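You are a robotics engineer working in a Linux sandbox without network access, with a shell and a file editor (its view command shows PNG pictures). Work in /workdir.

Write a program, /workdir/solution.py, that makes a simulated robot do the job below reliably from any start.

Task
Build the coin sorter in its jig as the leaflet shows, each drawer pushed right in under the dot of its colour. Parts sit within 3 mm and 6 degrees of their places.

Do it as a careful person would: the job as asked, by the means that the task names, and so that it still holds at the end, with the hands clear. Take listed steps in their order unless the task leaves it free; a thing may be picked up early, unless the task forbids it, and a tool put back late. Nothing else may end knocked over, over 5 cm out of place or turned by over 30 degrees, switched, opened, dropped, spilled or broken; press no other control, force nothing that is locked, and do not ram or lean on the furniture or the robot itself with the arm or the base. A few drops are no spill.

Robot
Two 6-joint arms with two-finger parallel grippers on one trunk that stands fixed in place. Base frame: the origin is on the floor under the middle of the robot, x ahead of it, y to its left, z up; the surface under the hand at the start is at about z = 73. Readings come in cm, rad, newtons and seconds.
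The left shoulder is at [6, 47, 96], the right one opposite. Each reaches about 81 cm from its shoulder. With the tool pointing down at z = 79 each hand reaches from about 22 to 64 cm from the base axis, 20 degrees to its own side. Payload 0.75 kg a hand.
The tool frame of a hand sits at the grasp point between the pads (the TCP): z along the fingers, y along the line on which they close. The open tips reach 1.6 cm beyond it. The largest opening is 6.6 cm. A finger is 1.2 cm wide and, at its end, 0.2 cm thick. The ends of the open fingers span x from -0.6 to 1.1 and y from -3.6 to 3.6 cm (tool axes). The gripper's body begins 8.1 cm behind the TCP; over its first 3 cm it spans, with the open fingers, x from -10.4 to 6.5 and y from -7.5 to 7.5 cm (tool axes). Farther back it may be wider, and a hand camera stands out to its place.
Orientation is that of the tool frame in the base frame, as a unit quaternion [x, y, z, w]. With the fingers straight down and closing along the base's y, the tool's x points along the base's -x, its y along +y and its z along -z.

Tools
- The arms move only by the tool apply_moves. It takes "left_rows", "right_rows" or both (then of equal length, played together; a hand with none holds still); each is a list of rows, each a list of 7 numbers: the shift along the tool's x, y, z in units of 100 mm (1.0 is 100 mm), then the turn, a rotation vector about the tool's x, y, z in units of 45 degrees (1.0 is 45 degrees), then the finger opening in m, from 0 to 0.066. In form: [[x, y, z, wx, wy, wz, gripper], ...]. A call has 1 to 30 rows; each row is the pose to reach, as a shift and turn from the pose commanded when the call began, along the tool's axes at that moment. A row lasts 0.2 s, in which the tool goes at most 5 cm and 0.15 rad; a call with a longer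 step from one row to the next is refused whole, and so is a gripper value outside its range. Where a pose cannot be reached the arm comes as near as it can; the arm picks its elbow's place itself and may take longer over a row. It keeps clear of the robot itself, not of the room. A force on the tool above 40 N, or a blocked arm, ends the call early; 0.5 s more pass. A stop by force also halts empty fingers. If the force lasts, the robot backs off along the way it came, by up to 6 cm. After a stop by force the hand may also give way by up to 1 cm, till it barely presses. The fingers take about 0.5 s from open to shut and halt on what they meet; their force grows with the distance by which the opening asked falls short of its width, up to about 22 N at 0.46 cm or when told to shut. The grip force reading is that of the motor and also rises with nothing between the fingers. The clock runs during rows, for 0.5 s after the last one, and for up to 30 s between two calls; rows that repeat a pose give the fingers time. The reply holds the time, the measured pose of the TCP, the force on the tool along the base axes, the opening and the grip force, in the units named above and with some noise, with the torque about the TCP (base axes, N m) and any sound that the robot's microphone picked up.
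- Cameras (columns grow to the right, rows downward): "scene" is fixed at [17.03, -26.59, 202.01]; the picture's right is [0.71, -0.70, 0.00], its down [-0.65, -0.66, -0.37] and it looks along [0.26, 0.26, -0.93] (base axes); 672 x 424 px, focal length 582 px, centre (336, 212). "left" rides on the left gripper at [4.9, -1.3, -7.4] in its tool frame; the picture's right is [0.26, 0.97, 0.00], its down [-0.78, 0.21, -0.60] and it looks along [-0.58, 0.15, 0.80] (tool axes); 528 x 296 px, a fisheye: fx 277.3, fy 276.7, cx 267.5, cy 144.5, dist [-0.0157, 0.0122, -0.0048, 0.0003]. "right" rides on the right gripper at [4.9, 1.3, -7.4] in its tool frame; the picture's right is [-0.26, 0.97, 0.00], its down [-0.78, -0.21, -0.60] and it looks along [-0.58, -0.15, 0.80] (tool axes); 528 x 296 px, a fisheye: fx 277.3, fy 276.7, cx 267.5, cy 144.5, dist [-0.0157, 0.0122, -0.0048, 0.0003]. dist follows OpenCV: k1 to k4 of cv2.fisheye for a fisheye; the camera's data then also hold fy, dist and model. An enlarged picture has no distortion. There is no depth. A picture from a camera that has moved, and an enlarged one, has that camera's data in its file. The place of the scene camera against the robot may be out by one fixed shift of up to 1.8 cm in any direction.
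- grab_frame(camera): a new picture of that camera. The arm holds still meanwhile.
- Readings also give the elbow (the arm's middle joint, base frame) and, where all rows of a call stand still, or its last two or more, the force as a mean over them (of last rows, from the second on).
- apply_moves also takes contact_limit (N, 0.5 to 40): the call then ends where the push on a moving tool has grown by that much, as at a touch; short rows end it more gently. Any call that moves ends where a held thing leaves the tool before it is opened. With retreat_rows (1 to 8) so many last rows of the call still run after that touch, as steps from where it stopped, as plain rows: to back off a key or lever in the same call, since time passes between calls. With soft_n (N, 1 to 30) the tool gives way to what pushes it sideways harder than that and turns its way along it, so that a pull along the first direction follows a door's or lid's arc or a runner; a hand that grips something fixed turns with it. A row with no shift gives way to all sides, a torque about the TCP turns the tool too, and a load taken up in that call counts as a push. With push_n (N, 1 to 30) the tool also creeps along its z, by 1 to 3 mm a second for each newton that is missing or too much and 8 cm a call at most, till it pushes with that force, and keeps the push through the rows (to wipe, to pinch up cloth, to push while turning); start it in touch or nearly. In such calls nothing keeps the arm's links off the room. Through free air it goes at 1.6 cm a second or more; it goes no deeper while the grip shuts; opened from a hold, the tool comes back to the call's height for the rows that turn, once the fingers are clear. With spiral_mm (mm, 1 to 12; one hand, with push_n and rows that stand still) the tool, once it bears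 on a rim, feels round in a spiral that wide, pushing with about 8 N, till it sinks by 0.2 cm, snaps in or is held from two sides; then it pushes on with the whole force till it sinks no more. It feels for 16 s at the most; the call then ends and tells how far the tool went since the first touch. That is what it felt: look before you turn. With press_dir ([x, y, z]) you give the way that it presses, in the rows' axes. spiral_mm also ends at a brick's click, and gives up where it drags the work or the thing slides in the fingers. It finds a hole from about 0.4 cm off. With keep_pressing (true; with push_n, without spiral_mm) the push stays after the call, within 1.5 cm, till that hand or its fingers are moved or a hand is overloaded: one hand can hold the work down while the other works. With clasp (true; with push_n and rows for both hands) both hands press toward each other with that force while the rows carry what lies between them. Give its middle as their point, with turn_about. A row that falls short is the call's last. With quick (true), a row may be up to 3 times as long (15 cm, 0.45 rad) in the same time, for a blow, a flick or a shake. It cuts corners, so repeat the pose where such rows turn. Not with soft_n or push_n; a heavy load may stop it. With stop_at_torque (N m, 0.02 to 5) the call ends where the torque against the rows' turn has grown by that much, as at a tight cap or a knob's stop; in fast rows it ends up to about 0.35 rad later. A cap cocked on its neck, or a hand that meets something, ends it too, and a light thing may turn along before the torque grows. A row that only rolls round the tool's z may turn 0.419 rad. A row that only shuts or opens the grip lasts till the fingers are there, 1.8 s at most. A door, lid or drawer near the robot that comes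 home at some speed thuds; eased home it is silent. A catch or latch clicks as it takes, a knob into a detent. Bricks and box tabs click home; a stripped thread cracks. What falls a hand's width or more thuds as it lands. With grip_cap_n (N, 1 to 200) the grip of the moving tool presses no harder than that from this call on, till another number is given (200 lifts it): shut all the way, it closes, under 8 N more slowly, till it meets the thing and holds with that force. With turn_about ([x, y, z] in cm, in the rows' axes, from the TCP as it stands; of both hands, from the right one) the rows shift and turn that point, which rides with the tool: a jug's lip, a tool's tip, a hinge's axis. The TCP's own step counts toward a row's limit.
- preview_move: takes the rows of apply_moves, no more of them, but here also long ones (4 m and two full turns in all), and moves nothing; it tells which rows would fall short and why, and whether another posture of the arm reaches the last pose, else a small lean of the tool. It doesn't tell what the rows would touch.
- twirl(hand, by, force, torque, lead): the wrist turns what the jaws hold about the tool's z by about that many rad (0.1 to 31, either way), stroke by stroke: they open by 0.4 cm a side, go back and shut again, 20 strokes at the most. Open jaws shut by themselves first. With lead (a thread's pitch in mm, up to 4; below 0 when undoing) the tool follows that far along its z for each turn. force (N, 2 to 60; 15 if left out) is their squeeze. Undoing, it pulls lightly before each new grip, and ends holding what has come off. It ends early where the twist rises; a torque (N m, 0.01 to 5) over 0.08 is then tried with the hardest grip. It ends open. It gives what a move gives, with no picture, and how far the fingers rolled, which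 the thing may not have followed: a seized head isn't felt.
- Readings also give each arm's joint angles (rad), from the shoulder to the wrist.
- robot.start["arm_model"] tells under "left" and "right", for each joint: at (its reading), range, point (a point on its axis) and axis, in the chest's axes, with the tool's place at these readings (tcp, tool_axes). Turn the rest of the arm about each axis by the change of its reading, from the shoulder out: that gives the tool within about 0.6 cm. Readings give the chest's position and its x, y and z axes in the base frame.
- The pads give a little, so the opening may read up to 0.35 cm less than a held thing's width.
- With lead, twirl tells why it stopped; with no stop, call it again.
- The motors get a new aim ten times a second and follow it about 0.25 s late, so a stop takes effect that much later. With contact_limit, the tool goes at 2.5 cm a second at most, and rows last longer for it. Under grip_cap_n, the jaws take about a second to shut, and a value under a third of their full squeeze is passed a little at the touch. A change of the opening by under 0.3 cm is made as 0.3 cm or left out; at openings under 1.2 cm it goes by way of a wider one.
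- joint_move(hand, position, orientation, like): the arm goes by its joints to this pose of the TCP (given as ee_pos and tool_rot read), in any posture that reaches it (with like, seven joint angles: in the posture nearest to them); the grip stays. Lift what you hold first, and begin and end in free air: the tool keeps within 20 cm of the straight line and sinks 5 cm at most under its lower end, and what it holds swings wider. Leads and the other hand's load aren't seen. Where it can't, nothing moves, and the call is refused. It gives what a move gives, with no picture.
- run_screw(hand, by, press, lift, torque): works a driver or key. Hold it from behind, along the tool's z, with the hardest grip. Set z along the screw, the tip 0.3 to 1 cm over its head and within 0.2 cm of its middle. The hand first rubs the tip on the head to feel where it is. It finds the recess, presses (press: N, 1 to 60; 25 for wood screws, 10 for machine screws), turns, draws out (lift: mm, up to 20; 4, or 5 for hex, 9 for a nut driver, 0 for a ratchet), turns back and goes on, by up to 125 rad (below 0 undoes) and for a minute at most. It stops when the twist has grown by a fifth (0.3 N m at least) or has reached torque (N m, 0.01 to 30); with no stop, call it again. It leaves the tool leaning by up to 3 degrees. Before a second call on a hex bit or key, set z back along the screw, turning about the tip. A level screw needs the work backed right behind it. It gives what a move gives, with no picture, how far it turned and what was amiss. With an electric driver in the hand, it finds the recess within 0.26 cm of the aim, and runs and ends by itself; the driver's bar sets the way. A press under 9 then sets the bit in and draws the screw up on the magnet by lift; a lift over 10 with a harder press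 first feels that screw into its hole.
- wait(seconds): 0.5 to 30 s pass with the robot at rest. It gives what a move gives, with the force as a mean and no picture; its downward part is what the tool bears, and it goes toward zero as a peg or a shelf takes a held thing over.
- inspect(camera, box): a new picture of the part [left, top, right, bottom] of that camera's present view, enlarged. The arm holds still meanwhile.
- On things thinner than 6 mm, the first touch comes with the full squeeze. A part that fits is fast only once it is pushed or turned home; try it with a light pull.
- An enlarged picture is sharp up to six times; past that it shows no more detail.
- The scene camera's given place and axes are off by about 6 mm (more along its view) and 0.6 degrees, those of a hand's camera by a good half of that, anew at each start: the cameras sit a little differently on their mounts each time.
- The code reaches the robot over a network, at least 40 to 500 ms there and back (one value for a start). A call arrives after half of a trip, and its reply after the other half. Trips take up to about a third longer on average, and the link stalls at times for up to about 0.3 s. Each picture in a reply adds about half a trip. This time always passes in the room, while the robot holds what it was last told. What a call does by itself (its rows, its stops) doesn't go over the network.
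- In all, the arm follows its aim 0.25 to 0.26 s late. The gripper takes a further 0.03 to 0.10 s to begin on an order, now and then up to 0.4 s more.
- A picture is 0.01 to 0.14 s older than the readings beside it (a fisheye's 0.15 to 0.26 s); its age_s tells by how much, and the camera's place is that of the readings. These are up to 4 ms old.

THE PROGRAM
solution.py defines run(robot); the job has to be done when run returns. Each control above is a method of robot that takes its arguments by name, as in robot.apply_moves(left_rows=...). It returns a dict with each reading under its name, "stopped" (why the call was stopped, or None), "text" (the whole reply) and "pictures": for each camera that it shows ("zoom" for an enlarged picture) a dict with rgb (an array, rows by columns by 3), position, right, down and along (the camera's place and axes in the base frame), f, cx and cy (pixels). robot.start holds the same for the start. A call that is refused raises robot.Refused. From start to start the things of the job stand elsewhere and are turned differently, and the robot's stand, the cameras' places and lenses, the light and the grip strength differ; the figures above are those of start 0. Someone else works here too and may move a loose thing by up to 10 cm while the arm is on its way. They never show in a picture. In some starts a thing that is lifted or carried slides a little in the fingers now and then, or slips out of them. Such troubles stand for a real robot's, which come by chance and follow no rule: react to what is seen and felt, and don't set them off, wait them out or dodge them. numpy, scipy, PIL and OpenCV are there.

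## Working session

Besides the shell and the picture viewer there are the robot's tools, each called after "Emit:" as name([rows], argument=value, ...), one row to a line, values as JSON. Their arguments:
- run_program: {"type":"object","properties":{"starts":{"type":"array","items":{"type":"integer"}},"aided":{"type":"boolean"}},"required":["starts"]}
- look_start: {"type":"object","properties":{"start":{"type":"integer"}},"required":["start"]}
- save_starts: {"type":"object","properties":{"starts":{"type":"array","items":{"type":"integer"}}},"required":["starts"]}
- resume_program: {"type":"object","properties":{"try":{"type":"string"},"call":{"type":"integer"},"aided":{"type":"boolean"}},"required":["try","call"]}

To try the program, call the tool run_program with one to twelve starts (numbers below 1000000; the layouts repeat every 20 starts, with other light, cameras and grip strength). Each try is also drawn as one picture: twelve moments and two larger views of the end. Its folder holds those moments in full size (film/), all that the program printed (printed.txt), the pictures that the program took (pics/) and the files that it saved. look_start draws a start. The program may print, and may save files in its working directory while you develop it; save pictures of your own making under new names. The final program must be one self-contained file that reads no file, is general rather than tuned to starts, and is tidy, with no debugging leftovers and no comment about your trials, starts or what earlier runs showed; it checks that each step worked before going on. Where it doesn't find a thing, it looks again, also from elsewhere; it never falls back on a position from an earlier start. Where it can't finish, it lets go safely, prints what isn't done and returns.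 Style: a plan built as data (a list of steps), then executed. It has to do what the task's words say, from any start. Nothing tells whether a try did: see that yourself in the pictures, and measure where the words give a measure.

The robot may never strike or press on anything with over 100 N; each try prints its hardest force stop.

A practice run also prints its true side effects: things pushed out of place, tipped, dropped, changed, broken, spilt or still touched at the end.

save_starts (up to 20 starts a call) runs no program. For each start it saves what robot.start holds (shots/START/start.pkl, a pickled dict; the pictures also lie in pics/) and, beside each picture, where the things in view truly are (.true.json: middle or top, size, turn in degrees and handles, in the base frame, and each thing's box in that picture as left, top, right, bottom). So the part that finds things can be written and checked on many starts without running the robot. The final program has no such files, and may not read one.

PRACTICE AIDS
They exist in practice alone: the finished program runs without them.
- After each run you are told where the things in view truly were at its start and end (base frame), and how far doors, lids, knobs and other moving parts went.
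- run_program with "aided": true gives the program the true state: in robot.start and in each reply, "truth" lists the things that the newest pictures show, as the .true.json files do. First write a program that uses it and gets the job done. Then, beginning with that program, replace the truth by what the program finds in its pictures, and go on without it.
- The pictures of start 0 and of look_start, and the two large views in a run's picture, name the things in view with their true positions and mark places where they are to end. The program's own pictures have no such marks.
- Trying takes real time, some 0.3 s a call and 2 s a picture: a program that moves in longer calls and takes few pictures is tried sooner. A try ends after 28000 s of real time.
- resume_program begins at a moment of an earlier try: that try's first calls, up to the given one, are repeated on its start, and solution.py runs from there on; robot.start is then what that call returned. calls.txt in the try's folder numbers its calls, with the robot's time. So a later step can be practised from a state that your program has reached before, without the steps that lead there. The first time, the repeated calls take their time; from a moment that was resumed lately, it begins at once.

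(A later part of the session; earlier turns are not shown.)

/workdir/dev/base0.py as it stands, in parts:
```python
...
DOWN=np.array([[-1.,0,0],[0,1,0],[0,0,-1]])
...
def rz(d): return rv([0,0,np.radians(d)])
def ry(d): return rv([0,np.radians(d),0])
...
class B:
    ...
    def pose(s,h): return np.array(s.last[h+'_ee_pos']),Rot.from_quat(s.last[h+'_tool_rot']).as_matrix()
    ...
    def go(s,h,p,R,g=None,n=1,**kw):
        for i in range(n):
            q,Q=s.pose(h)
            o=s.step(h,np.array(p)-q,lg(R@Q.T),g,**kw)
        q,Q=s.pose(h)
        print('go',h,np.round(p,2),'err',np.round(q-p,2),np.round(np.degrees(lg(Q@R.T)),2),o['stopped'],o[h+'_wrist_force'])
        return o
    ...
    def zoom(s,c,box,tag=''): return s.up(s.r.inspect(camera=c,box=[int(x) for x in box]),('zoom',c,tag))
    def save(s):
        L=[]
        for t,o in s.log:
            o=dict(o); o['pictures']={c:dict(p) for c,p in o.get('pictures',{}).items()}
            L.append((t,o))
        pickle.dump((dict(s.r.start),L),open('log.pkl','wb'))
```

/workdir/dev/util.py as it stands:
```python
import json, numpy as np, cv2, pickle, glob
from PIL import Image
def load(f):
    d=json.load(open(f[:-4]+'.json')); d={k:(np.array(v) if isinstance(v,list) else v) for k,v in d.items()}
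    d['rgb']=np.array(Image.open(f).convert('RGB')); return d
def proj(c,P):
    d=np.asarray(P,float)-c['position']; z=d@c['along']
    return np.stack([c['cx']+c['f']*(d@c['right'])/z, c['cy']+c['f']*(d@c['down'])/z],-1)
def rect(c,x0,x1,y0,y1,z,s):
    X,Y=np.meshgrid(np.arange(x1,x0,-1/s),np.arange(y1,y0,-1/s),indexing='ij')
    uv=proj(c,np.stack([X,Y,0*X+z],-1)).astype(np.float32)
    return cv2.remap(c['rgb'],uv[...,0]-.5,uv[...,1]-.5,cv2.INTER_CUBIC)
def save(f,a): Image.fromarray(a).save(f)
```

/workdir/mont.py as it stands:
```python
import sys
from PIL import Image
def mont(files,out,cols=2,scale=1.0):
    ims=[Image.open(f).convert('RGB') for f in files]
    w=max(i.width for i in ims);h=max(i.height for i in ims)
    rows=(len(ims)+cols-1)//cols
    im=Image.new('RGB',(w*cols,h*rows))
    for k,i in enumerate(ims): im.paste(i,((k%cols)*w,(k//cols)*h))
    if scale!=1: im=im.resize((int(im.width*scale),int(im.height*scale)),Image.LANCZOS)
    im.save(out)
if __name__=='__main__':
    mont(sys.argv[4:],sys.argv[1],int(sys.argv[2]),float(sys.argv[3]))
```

View /workdir/pics/a.png

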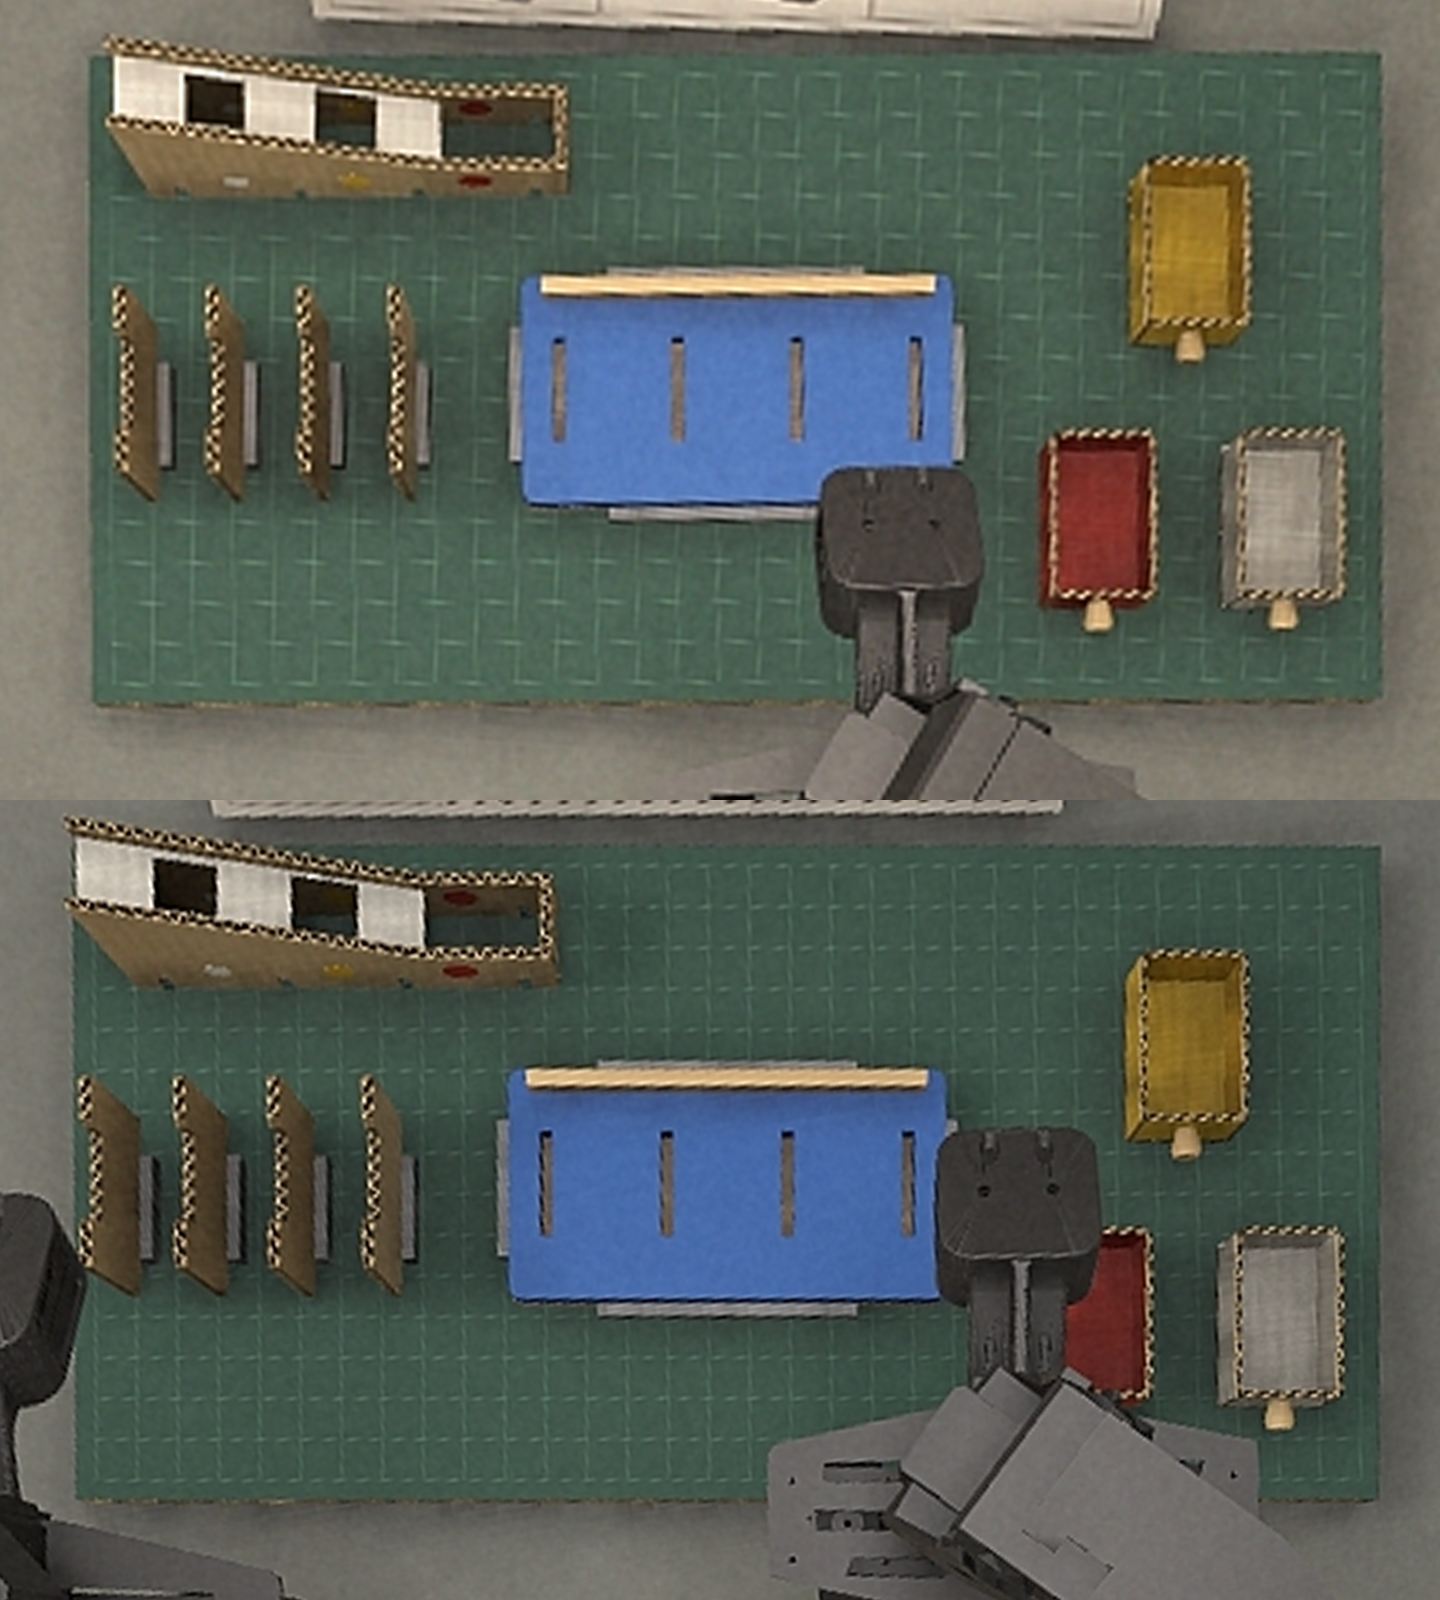

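```bash
cd /workdir; cat >> dev/base0.py <<'E'
CAM={'left':(np.array([4.9,-1.3,-7.4]),np.array([[.2576,.9663,0],[-.7769,.2068,-.5947],[-.5746,.1537,.8039]])),
     'right':(np.array([4.9,1.3,-7.4]),np.array([[-.2576,.9663,0],[-.7769,-.2068,-.5947],[-.5746,-.1537,.8039]]))}
def fish(h,p,R,P):
    t,A=CAM[h]; d=A@(R.T@(np.array(P)-p)-t); r=np.hypot(d[0],d[1]); th=np.arctan2(r,d[2])
    return 267.5+277.3*th*d[0]/r,144.5+277.3*th*d[1]/r,np.linalg.norm(d)
def lookat(b,h,P,rad,tag=''):
    u,v,d=fish(h,*b.pose(h),P); k=277*np.arctan(rad/d)
    v=min(max(v,6),290)
    kv=min(k,v,295-v)
    return b.zoom(h,[max(0,u-k),v-kv,min(527,u+k),v+kv],tag)
def szoom(b,p,r,tag=''):
    cam=b.r.start['pictures']['scene']
    d=np.array(p,float)-cam['position']; z=d@cam['along']
    u,v=cam['cx']+cam['f']*(d@cam['right'])/z, cam['cy']+cam['f']*(d@cam['down'])/z
    h=r*cam['f']/z
    return b.zoom('scene',[int(max(0,u-h)),int(max(0,v-h*0.63)),int(min(671,u+h)),int(min(423,v+h*0.63))],tag)
E
cat dev/base0.py > solution.py; cat >> solution.py <<'E'
def run(robot):
    b=B(robot)
    def view(h,p,yaw,pitch,targets):
        b.go(h,p,rz(yaw)@ry(-pitch)@DOWN,hold=3)
        for P,r in targets: lookat(b,h,P,r)
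    W=(52,16,79); PL=(53,0,77); CH=(65,18.5,79); D=(45.9,-17.5,77)
    b.go('right',[35,-30,100],DOWN)
    view('left',[44,20,92],0,0,[((52,22,79),11)])
    view('left',[56,20,92],0,0,[(CH,13)])
    view('left',[57,12,92],0,0,[((65,12,77),6)])
    view('left',[57,24,92],0,0,[((65,24,79),8)])
    view('left',[50,6,88],0,0,[(PL,13)])
    view('left',[52,6,92],60,0,[(W,8)])
    view('left',[60,5,92],60,0,[(CH,10)])
    view('left',[52,10,90],-60,0,[(PL,12)])
    b.go('left',[40,30,100],DOWN)
    view('right',[50,0,88],0,0,[(PL,13)])
    view('right',[52,3,86],90,30,[(W,7)])
    view('right',[63,-3,86],90,30,[((65,10,78),7)])
    view('right',[52,-12,88],90,20,[(PL,10)])
    view('right',[44,-20,90],0,0,[(D,8)])
    view('right',[35,-20,84],0,25,[(D,7)])
    view('right',[46,-28,88],70,10,[(D,7)])
    view('right',[56,-22,88],0,0,[((58.9,-22,77),7)])
    b.go('right',[35,-30,100],DOWN)
    szoom(b,PL,14);szoom(b,(52,22,79),12);szoom(b,CH,14);szoom(b,(46,-22,77),12)
    b.save()
E
```

```text
(no output)
```

Emit:
run_program(starts=[0])

```text
start 0: the program ran to its end; ended at 50 s after 39 calls; force stops 0; side effects: none; picture: runs/004_start0/film.png
truly, at the start (base frame, cm): sorter wall middle [52.0, 16.0, 78.9], turned -90.0 degrees; sorter wall middle [52.0, 20.2, 78.9], turned -90.0 degrees; sorter wall middle [52.0, 24.4, 78.9], turned -90.0 degrees; sorter wall middle [52.0, 28.6, 78.9], turned -90.0 degrees; coin chute middle [65.0, 18.5, 79.8], turned -90.0 degrees; white coin drawer middle [45.9, -26.5, 76.8], turned -90.0 degrees; yellow coin drawer middle [58.9, -22.0, 76.8], turned -90.0 degrees; red coin drawer middle [45.9, -17.5, 76.8], turned -90.0 degrees; sorter plinth middle [53.0, 0.0, 76.5], turned -90.0 degrees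; sorter board middle [54.0, 0.0, 74.7], turned -90.0 degrees
truly, at the end (base frame, cm): sorter wall middle [52.0, 16.0, 78.9], turned -90.0 degrees; sorter wall middle [52.0, 20.2, 78.9], turned -90.0 degrees; sorter wall middle [52.0, 24.4, 78.9], turned -90.0 degrees; sorter wall middle [52.0, 28.6, 78.9], turned -90.0 degrees; coin chute middle [65.0, 18.5, 79.8], turned -90.0 degrees; white coin drawer middle [45.9, -26.5, 76.8], turned -90.0 degrees; yellow coin drawer middle [58.9, -22.0, 76.8], turned -90.0 degrees; red coin drawer middle [45.9, -17.5, 76.8], turned -90.0 degrees; sorter plinth middle [53.0, 0.0, 76.5], turned -90.0 degrees; sorter board middle [54.0, 0.0, 74.7], turned -90.0 degrees
go right [ 35 -30 100] err [ 0.   0.1 -0.4] [-0.46  1.15 -0.11] None [6.9, 3.8, 1.8]
go left [44 20 92] err [-0.1   0.33  0.17] [0.23 0.   0.11] None [-6.3, 4.8, 0.2]
go left [56 20 92] err [ 0.06 -0.44 -0.06] [-0.23 -0.34 -0.11] None [-13.5, 7.7, -2.8]
go left [57 12 92] err [-0.43  5.55 -0.18] [-0.11 -0.23 -0.11] None [1.6, -1.2, 0.6]
go left [57 24 92] err [-0.59  0.02 -2.18] [1.03 2.52 0.11] None [0.3, -0.4, -2.0]
go left [50  6 88] err [1.44 2.25 3.29] [-1.6  -2.75  0.  ] None [-0.6, 0.6, 1.5]
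go left [52  6 92] err [-0.77  2.42 -1.12] [  0.19  -2.24 -57.13] None [-3.3, 3.5, 0.8]
go left [60  5 92] err [-8.79  3.43 -1.24] [  0.45  -2.22 -56.32] None [-3.2, 2.2, 0.9]
go left [52 10 90] err [-0.21 -0.07 -0.61] [ 0.13  0.45 -0.  ] None [-3.2, 1.8, -1.3]
go left [ 40  30 100] err [ 0.38 -0.23 -0.38] [ 0.    0.   -0.34] None [6.7, -3.5, 0.8]
go right [50  0 88] err [-2.46 -5.22  2.74] [ 0.23 -0.46  0.  ] None [-2.0, -2.8, 0.9]
go right [52  3 86] err [-0.62 -0.44  0.59] [-1.3   1.41 -6.5 ] None [0.0, 1.0, 2.4]
go right [63 -3 86] err [-11.48   5.23  -0.24] [-1.79  1.7  -6.34] None [2.7, 2.8, 0.8]
go right [ 52 -12  88] err [-0.17 -0.12 -1.68] [-0.37  1.53  0.19] None [11.4, 6.8, -2.5]
go right [ 44 -20  90] err [ 0.23 -0.08  0.33] [ 0.34 -0.57 -0.23] None [7.9, 6.1, -1.7]
go right [ 35 -20  84] err [ 0.09 -0.31  0.48] [-0.76 -0.54 -0.29] None [5.2, 6.5, -3.9]
go right [ 46 -28  88] err [-0.17  0.56  0.93] [ 1.59 -1.1   0.31] None [-7.5, -2.0, 0.3]
go right [ 56 -22  88] err [ 0.21 -0.3  -0.25] [0.   0.34 0.34] None [-11.9, -7.2, -1.1]
go right [ 35 -30 100] err [ 0.22  0.33 -0.67] [-0.46  0.69 -0.34] None [7.7, 3.7, 0.5]
```

```bash
cd /workdir; d=$(ls -d runs/* | tail -1); python3 mont.py pics/a.png 4 0.9 $(ls $d/pics/*zoom.png | head -16)
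```

```text
(no output)
```

View /workdir/pics/a.png

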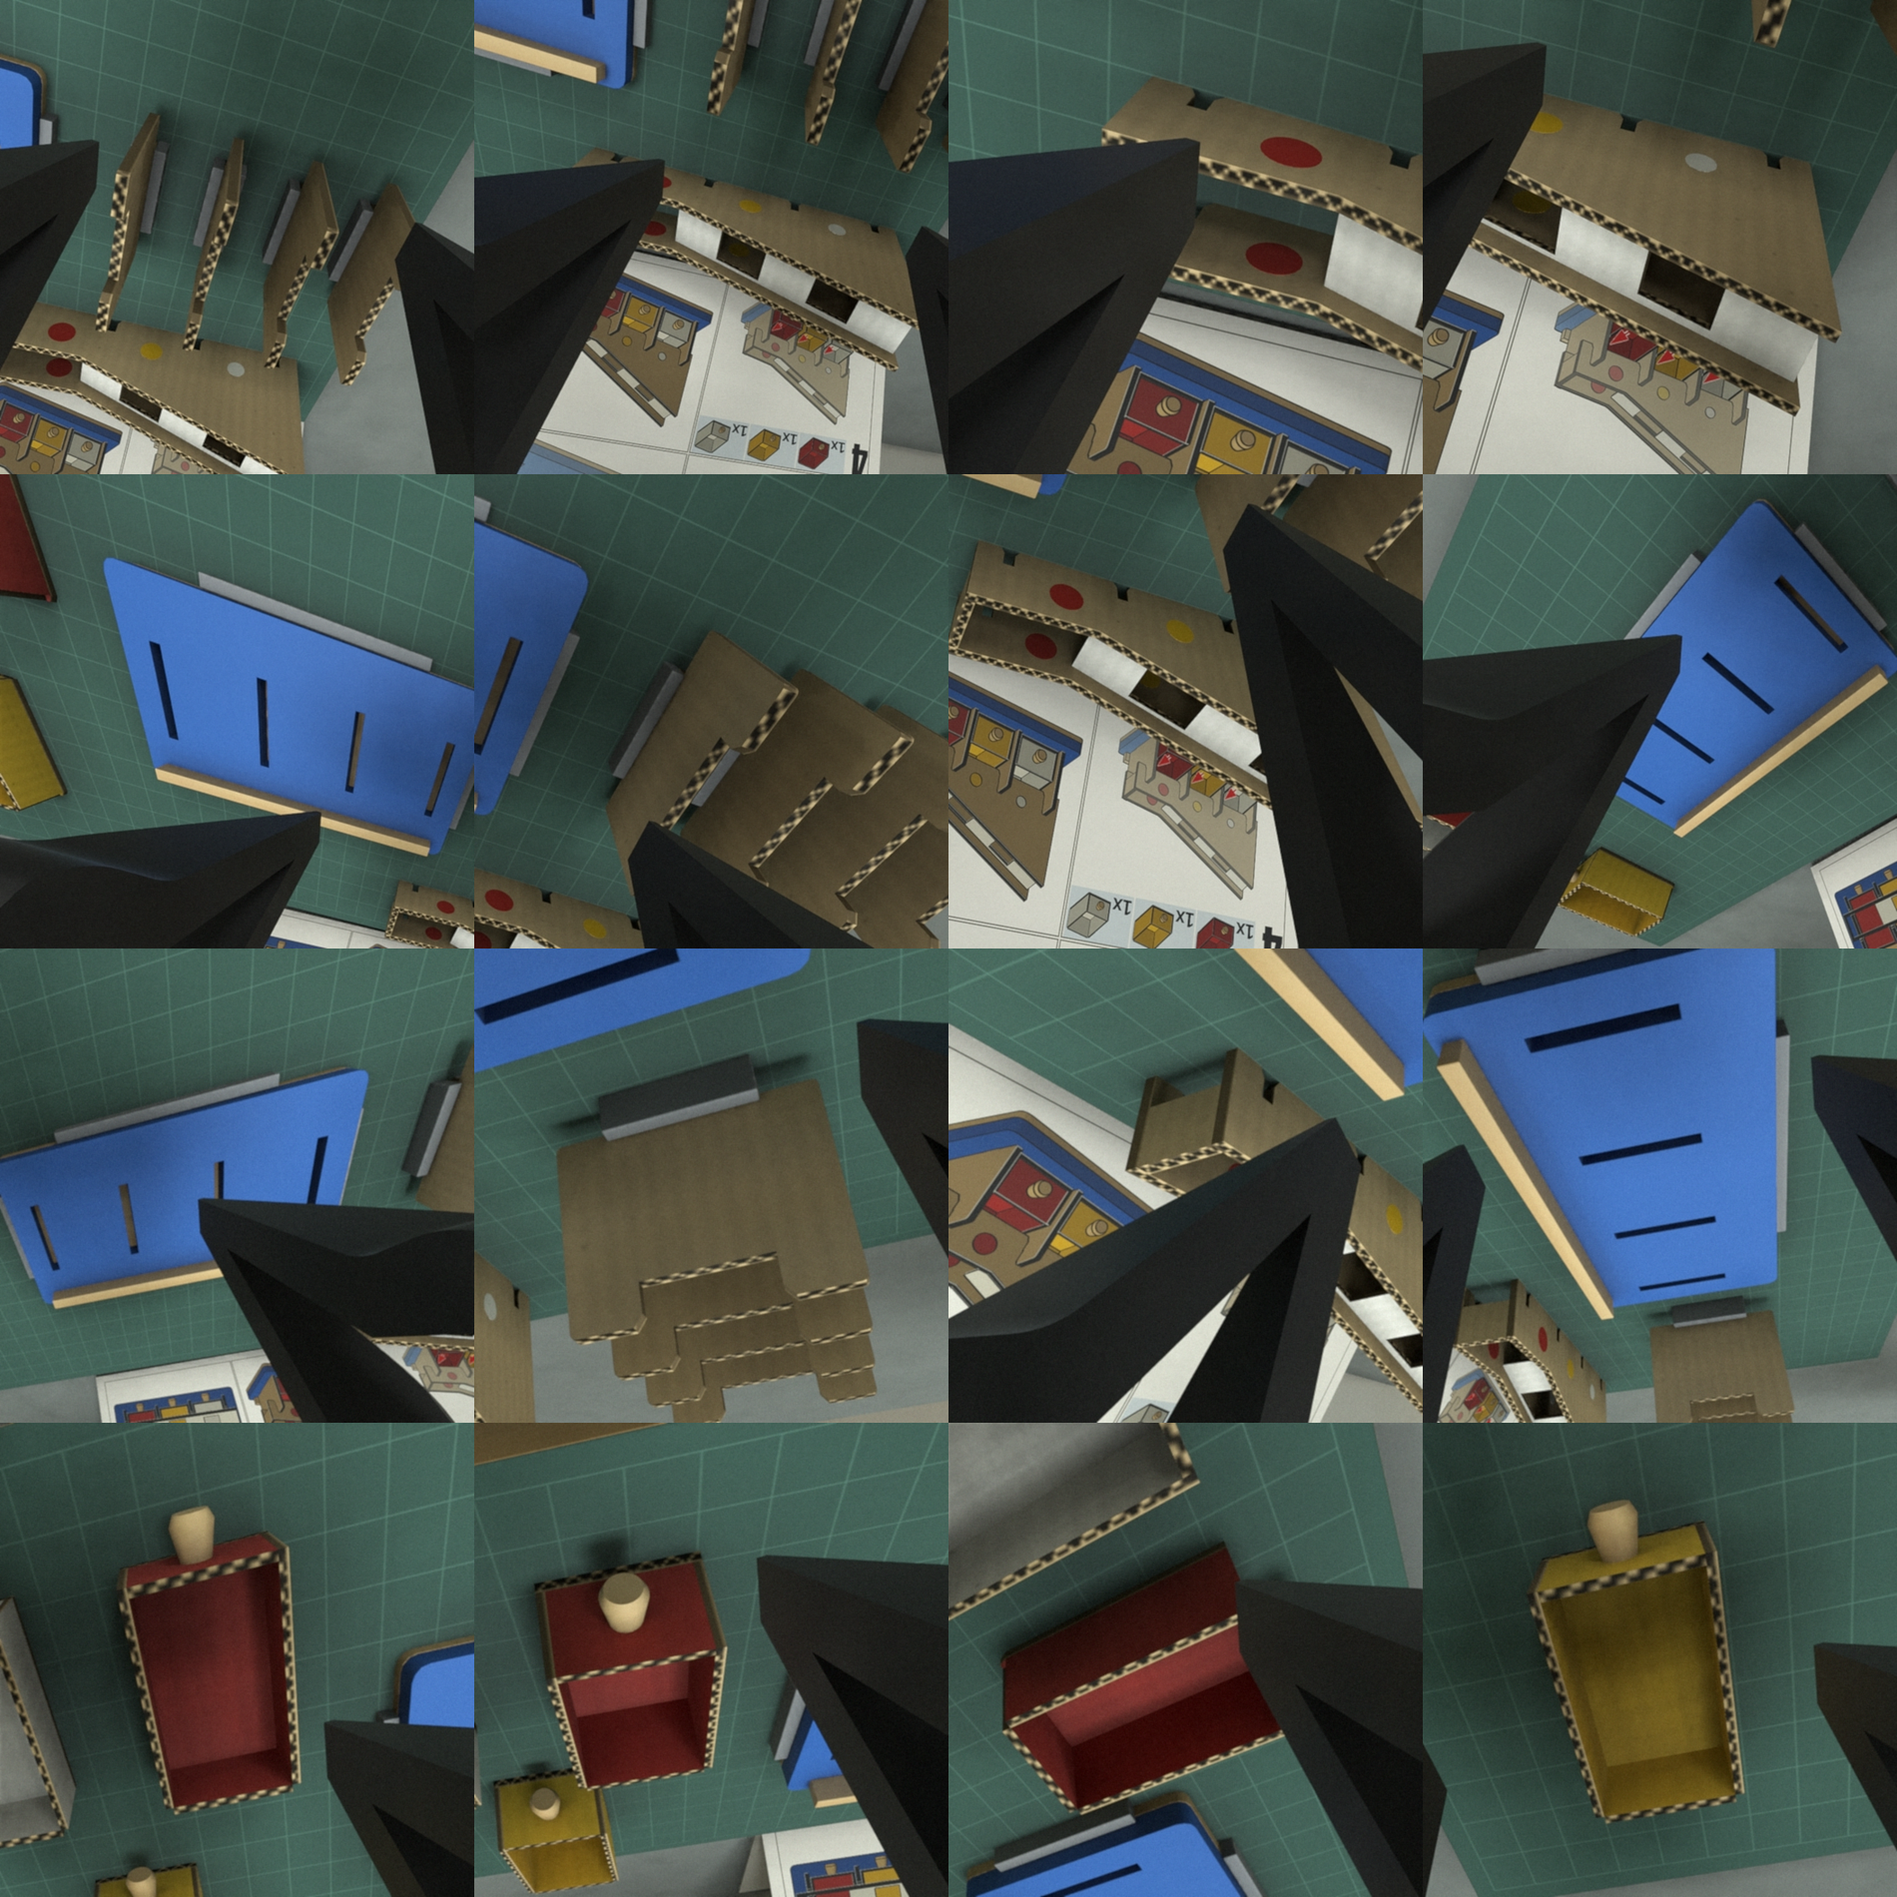

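```bash
cd /workdir; python3 -c "
import sys; sys.path.insert(0,'dev')
from util import *
fs=sorted(glob.glob('runs/004_start0/pics/*zoom.png'))
print(fs[9],fs[12],fs[2])
a=load(fs[9])['rgb'][100:440,70:460]
b=load(fs[13])['rgb'][130:470,20:410]
c=load(fs[2])['rgb'][60:400,138:528]
d=load(fs[12])['rgb'][80:420,40:430]
save('pics/a.png',cv2.resize(np.clip(np.vstack([np.hstack([a,b]),np.hstack([c,d])])*1.5,0,255).astype(np.uint8),None,fx=2.2,fy=2.2,interpolation=cv2.INTER_CUBIC))
import pickle
s,L=pickle.load(open('runs/004_start0/log.pkl','rb'))
for t,o in L:
    if t[0]=='move': print(o[t[1]+'_joint angles'],[l for l in o['text'].split('\n') if not l.startswith(('left_','right_','chest','time'))])
"
```

```text
runs/004_start0/pics/026_zoom.png runs/004_start0/pics/033_zoom.png runs/004_start0/pics/008_zoom.png
[0.531, -0.037, 0.0, 1.831, 0.003, 1.37, 0.531] ["right joints allow a turn about the tool's z of: [2.443, -3.491]"]
[0.614, 0.422, 0.0, 1.447, -0.002, 1.276, 0.614] ["left joints allow a turn about the tool's z of: [3.665, -2.443]"]
[0.501, 0.887, 0.0, 0.632, 0.0, 1.618, 0.499] ["left joints allow a turn about the tool's z of: [3.491, -2.443]"]
[0.527, 1.068, 0.0, 0.279, 0.0, 1.789, 0.525] ['left hand out of reach, approached as far as the arm can: row 2 (row 2: the arm is stretched; short by 1.7 cm and 0.0 rad)', "left joints allow a turn about the tool's z of: [3.491, -2.443]"]
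[0.428, 0.845, 0.0, 0.784, 0.002, 1.562, 0.429] ["left joints allow a turn about the tool's z of: [3.491, -2.618]"]
[0.709, 1.098, 0.0, 0.244, -0.009, 1.747, 0.707] ['left hand out of reach, approached as far as the arm can: row 8 (row 8: the arm is stretched; short by 2.5 cm and 0.0 rad)', "left joints allow a turn about the tool's z of: [3.665, -2.269]"]
[0.709, 1.101, 0.0, 0.248, -0.009, 1.756, 0.757] ['left hand out of reach, approached as far as the arm can: row 1 (row 1: the arm is stretched; short by 0.3 cm and 0.052 rad)', "left joints allow a turn about the tool's z of: [3.84, -2.269]"]
[0.71, 1.11, 0.0, 0.236, -0.014, 1.763, 0.771] ['left hand out of reach, approached as far as the arm can: row 1 (row 1: the arm is stretched; short by 1.1 cm and 0.105 rad)', "left joints allow a turn about the tool's z of: [3.84, -2.269]"]
[0.681, 1.126, 0.0, 0.251, 0.002, 1.773, -0.367] ["left joints allow a turn about the tool's z of: [2.618, -3.316]"]
[0.464, 0.103, 0.0, 1.658, 0.0, 1.382, 0.459] ["left joints allow a turn about the tool's z of: [3.491, -2.443]"]
[0.789, 1.11, 0.0, 0.234, -0.003, 1.789, 0.787] ['right hand out of reach, approached as far as the arm can: row 13 (row 13: the arm is stretched; short by 1.5 cm and 0.0 rad)', "right joints allow a turn about the tool's z of: [2.269, -3.84]"]
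[0.731, 1.204, 0.0, 0.269, 0.351, 1.311, -0.749] ['right hand out of reach, approached as far as the arm can: row 14 (row 14: joint 2 at its end (1 is at the shoulder); short by 0.9 cm and 0.122 rad)', "right joints allow a turn about the tool's z of: [3.665, -2.269]"]
[0.726, 1.204, 0.0, 0.291, 0.353, 1.302, -0.764] ['right hand out of reach, approached as far as the arm can: row 1 (row 1: joint 2 at its end (1 is at the shoulder); short by 1.8 cm and 0.017 rad)', "right joints allow a turn about the tool's z of: [3.84, -2.269]"]
[0.546, 0.778, 0.0, 1.063, 0.332, 1.161, -1.134] ["right joints allow a turn about the tool's z of: [4.189, -1.92]"]
[0.614, 0.447, 0.0, 1.471, -0.002, 1.215, 0.62] ["right joints allow a turn about the tool's z of: [2.443, -3.665]"]
[0.92, 0.234, 0.0, 2.126, -0.651, 0.616, 1.429] ["right joints allow a turn about the tool's z of: [1.571, -4.363]"]
[0.391, 0.316, 0.0, 1.747, 0.182, 0.941, -0.937] ["right joints allow a turn about the tool's z of: [4.014, -2.094]"]
[0.456, 0.84, 0.0, 0.859, 0.003, 1.449, 0.45] ["right joints allow a turn about the tool's z of: [2.443, -3.491]"]
[0.536, -0.03, 0.0, 1.831, 0.0, 1.356, 0.541] ["right joints allow a turn about the tool's z of: [2.443, -3.491]"]
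```

View /workdir/pics/a.png

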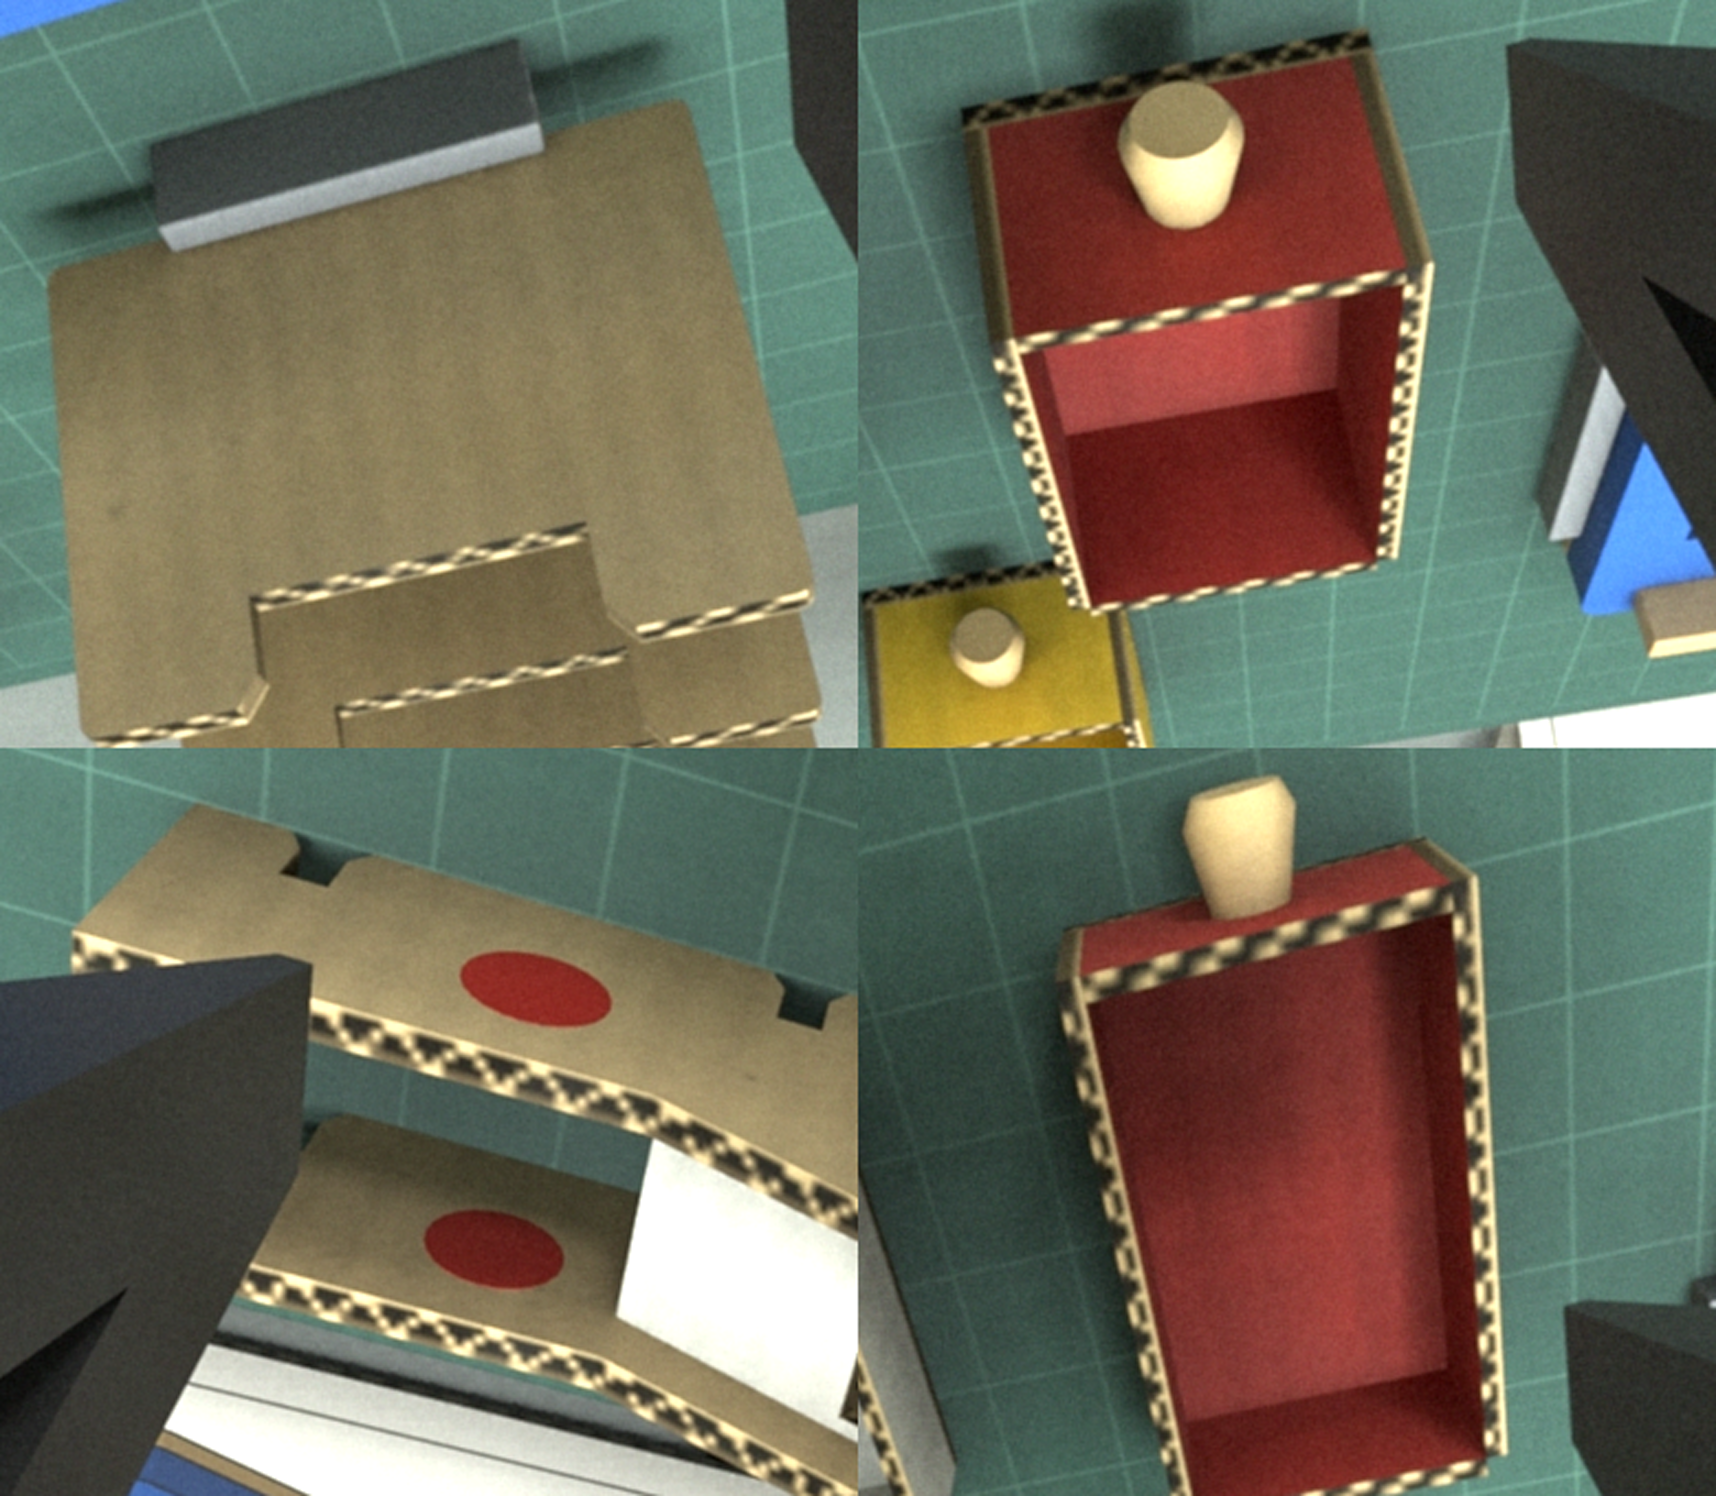

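```bash
cd /workdir; cat > dev/gridfit.py <<'E'
import sys; sys.path.insert(0,'/workdir/dev')
from util import *
from scipy.spatial.transform import Rotation as Rot
from scipy.ndimage import map_coordinates
def camT(c,org):
    R=np.array([c['right'],c['down'],c['along']]).T
    U,_,V=np.linalg.svd(R); T=np.eye(4); T[:3,:3]=U@V; T[:3,3]=c['position']-np.array(org); return T
def setT(c,T):
    c=dict(c); c['right'],c['down'],c['along']=T[:3,:3].T; c['position']=T[:3,3].copy(); return c
def gridpts(step=.5):
    P=[];D=[]
    for x in range(-15,16,2):
        for y in np.arange(-30.75,31,step): P.append((x,y,0));D.append((0,1,0))
    for y in range(-31,32,2):
        for x in np.arange(-14.75,15,step): P.append((x,y,0));D.append((1,0,0))
    return np.array(P,float),np.array(D,float)
GP,GD=gridpts()
def gridfit(c,rng=(8,5,3,2)):
    im=c['rgb'].astype(np.float32); H,W=im.shape[:2]
    sm=cv2.GaussianBlur(im,(0,0),2); s=sm.sum(2)+1
    green=((sm[...,1]-sm[...,0])/s>.07)&((sm[...,1]-sm[...,2])/s>.01)
    green=cv2.erode(green.astype(np.uint8),np.ones((9,9)))
    g=np.log(cv2.GaussianBlur(im.sum(2),(0,0),.8)+10)
    for r in rng:
        z=(GP-c['position'])@c['along']; ok=z>3
        P,D=GP[ok],GD[ok]; uv=proj(c,P); t=proj(c,P+D*.01)-uv; t/=np.linalg.norm(t,axis=1)[:,None]; n=t[:,::-1]*[1,-1]
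        ok=(uv>8).all(1)&(uv<[W-8,H-8]).all(1); P,uv,t,n=P[ok],uv[ok],t[ok],n[ok]
        ok=green[uv[:,1].astype(int),uv[:,0].astype(int)]>0; P,uv,t,n=P[ok],uv[ok],t[ok],n[ok]
        o=np.arange(-r-4,r+5); a=np.arange(-3,4)
        q=uv[:,None,None]+o[None,:,None,None]*n[:,None,None]+a[None,None,:,None]*t[:,None,None]-.5
        pr=map_coordinates(g,[q[...,1],q[...,0]],order=1,mode='nearest').mean(2)
        rid=pr[:,3:-3]-.5*(pr[:,:-6]+pr[:,6:])
        k=rid[:,1:-1].argmax(1)+1; i=np.arange(len(k)); A,B_,C=rid[i,k-1],rid[i,k],rid[i,k+1]
        off=k-r-1+np.clip(.5*(A-C)/(A-2*B_+C-1e-9),-1,1); ok=B_>.03
        P,n,tg=P[ok],n[ok],(uv+off[:,None]*n)[ok]
        for it in range(6):
            T=camT(c,(0,0,0))
            def res(x):
                U=T.copy(); U[:3,:3]=Rot.from_rotvec(x[:3]).as_matrix()@T[:3,:3]; U[:3,3]+=x[3:]
                return ((proj(setT(c,U),P)-tg)*n).sum(1),U
            e,_=res(np.zeros(6)); J=np.stack([(res(np.eye(6)[j]*1e-5)[0]-e)/1e-5 for j in range(6)],1)
            w=1/(1+(e/(r/5))**2)
            x=-np.linalg.solve(J.T@(J*w[:,None])+np.diag([1]*3+[.1]*3),J.T@(e*w)); c=setT(c,res(x)[1])
    return c,len(e),np.median(abs(e))
def drawgrid(c):
    im=c['rgb'].copy(); z=(GP-c['position'])@c['along']
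    for u,v in proj(c,GP[z>2]):
        if 0<=u<im.shape[1] and 0<=v<im.shape[0]: im[int(v),int(u)]=(255,0,255)
    return im
E
cat > dev/t1.py <<'E'
from gridfit import *
out=[];cams={}
for run,y0,idx in (('004_start0',0,None),('002_start1',0,None),('002_start7',-5,None)):
    fs=sorted(glob.glob(f'/workdir/runs/{run}/pics/*zoom.png'))
    fs=fs[16:] if run[2]=='4' else fs[:5]
    cs=[load(f) for f in fs]
    T=camT(cs[0],(54,y0,75))
    sc=load(f'/workdir/runs/{run}/pics/000_scene.png')
    best=None
    im=sc['rgb'].astype(float); s=im.sum(2)+1; green=((im[...,1]-im[...,0])/s>.05)&((im[...,1]-im[...,2])/s>.0)
    for dx in np.arange(-3,3,.2):
      for dy in np.arange(-3,3,.2):
        U=T.copy();U[:3,3]+=(dx,dy,0)
        uv=proj(setT(sc,U),np.array([[-16,-32,0],[16,-32,0],[16,32,0],[-16,32,0]]))
        m=np.zeros(green.shape,np.uint8); cv2.fillPoly(m,[np.round((uv-.5)*16).astype(np.int32)],1,shift=4)
        v=green[m>0].sum()-.3*m.sum()
        if best is None or v>best[0]: best=(v,U,dx,dy)
    print(run,best[2:])
    for f,c in zip(fs,cs):
        c,n,e=gridfit(setT(c,best[1]),(20,12,8,5,3,2)); print(f[-12:],n,round(e,2),np.round(c['position'],2)); cams[f]=c; out.append(drawgrid(c))
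pickle.dump(cams,open('/workdir/dev/cams.pkl','wb'))
E
cd dev; python3 t1.py
```

```text
004_start0 (np.float64(-1.1999999999999984), np.float64(1.0000000000000036))
043_zoom.png 440 0.03 [-37.23 -26.94 126.69]
044_zoom.png 349 0.04 [-37.26 -27.   126.67]
045_zoom.png 216 0.04 [-37.16 -27.01 126.68]
046_zoom.png 225 0.04 [-37.25 -26.99 126.69]
002_start1 (np.float64(-0.1999999999999975), np.float64(-0.5999999999999979))
001_zoom.png 1125 0.03 [-21.83 -58.61  65.24]
002_zoom.png 398 0.02 [-21.83 -58.61  65.23]
003_zoom.png 155 0.03 [-21.81 -58.63  65.24]
004_zoom.png 384 0.02 [-21.82 -58.62  65.23]
005_zoom.png 335 0.02 [-21.82 -58.62  65.23]
002_start7 (np.float64(-0.1999999999999975), np.float64(-0.1999999999999975))
001_zoom.png 692 0.03 [-33.36  -2.84  88.52]
002_zoom.png 239 0.02 [-33.38  -2.82  88.51]
003_zoom.png 245 0.03 [-33.36  -2.8   88.53]
004_zoom.png 161 0.03 [-33.38  -2.81  88.51]
005_zoom.png 328 0.02 [-33.38  -2.82  88.51]
```

```bash
cd /workdir/dev; cat >> util.py <<'E'
def plane(c,o,a,b,ra,rb,s,gain=1.3,tick=True):
    """rectify onto plane o+u*a+v*b; u to the right, v up"""
    U,V=np.meshgrid(np.arange(ra[0]+.5/s,ra[1],1/s),np.arange(rb[1]-.5/s,rb[0],-1/s))
    P=np.array(o)+U[...,None]*np.array(a)+V[...,None]*np.array(b)
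    uv=proj(c,P).astype(np.float32)
    im=np.clip(cv2.remap(c['rgb'],uv[...,0]-.5,uv[...,1]-.5,cv2.INTER_CUBIC)*gain,0,255).astype(np.uint8)
    if tick:
        for u in np.arange(np.ceil(ra[0]),ra[1]):
            x=int((u-ra[0])*s); im[::3,x]=(255,255,0); cv2.putText(im,str(int(u)),(x+2,12),0,.45,(255,255,255),1)
        for v in np.arange(np.floor(rb[1]),rb[0],-1):
            y=int((rb[1]-v)*s); im[y,::3]=(255,255,0); cv2.putText(im,str(int(v)),(2,y-2),0,.45,(255,255,255),1)
    return im
def stack(rows):
    R=[]
    for r in rows:
        h=max(i.shape[0] for i in r); R.append(np.hstack([np.pad(i,((0,h-i.shape[0]),(0,4),(0,0))) for i in r]))
    w=max(r.shape[1] for r in R)
    return np.vstack([np.pad(r,((0,4),(0,w-r.shape[1]),(0,0))) for r in R])
E
python3 -c "
from util import *
C=pickle.load(open('cams.pkl','rb')); k=list(C)
a=plane(C[k[5]],(-2,15.77,0),(1,0,0),(0,0,1),(-5,5),(-.5,8.5),70)
b=plane(C[k[11]],(9,18.5,0),(0,-1,0),(0,0,1),(-11,11),(-.5,10.5),70)
c=plane(C[k[4]],(-1,0,2),(0,-1,0),(1,0,0),(0,11.5),(-6,6),60)
save('../pics/a.png',stack([[a,c],[b]]))
"
```

```text
(no output)
```

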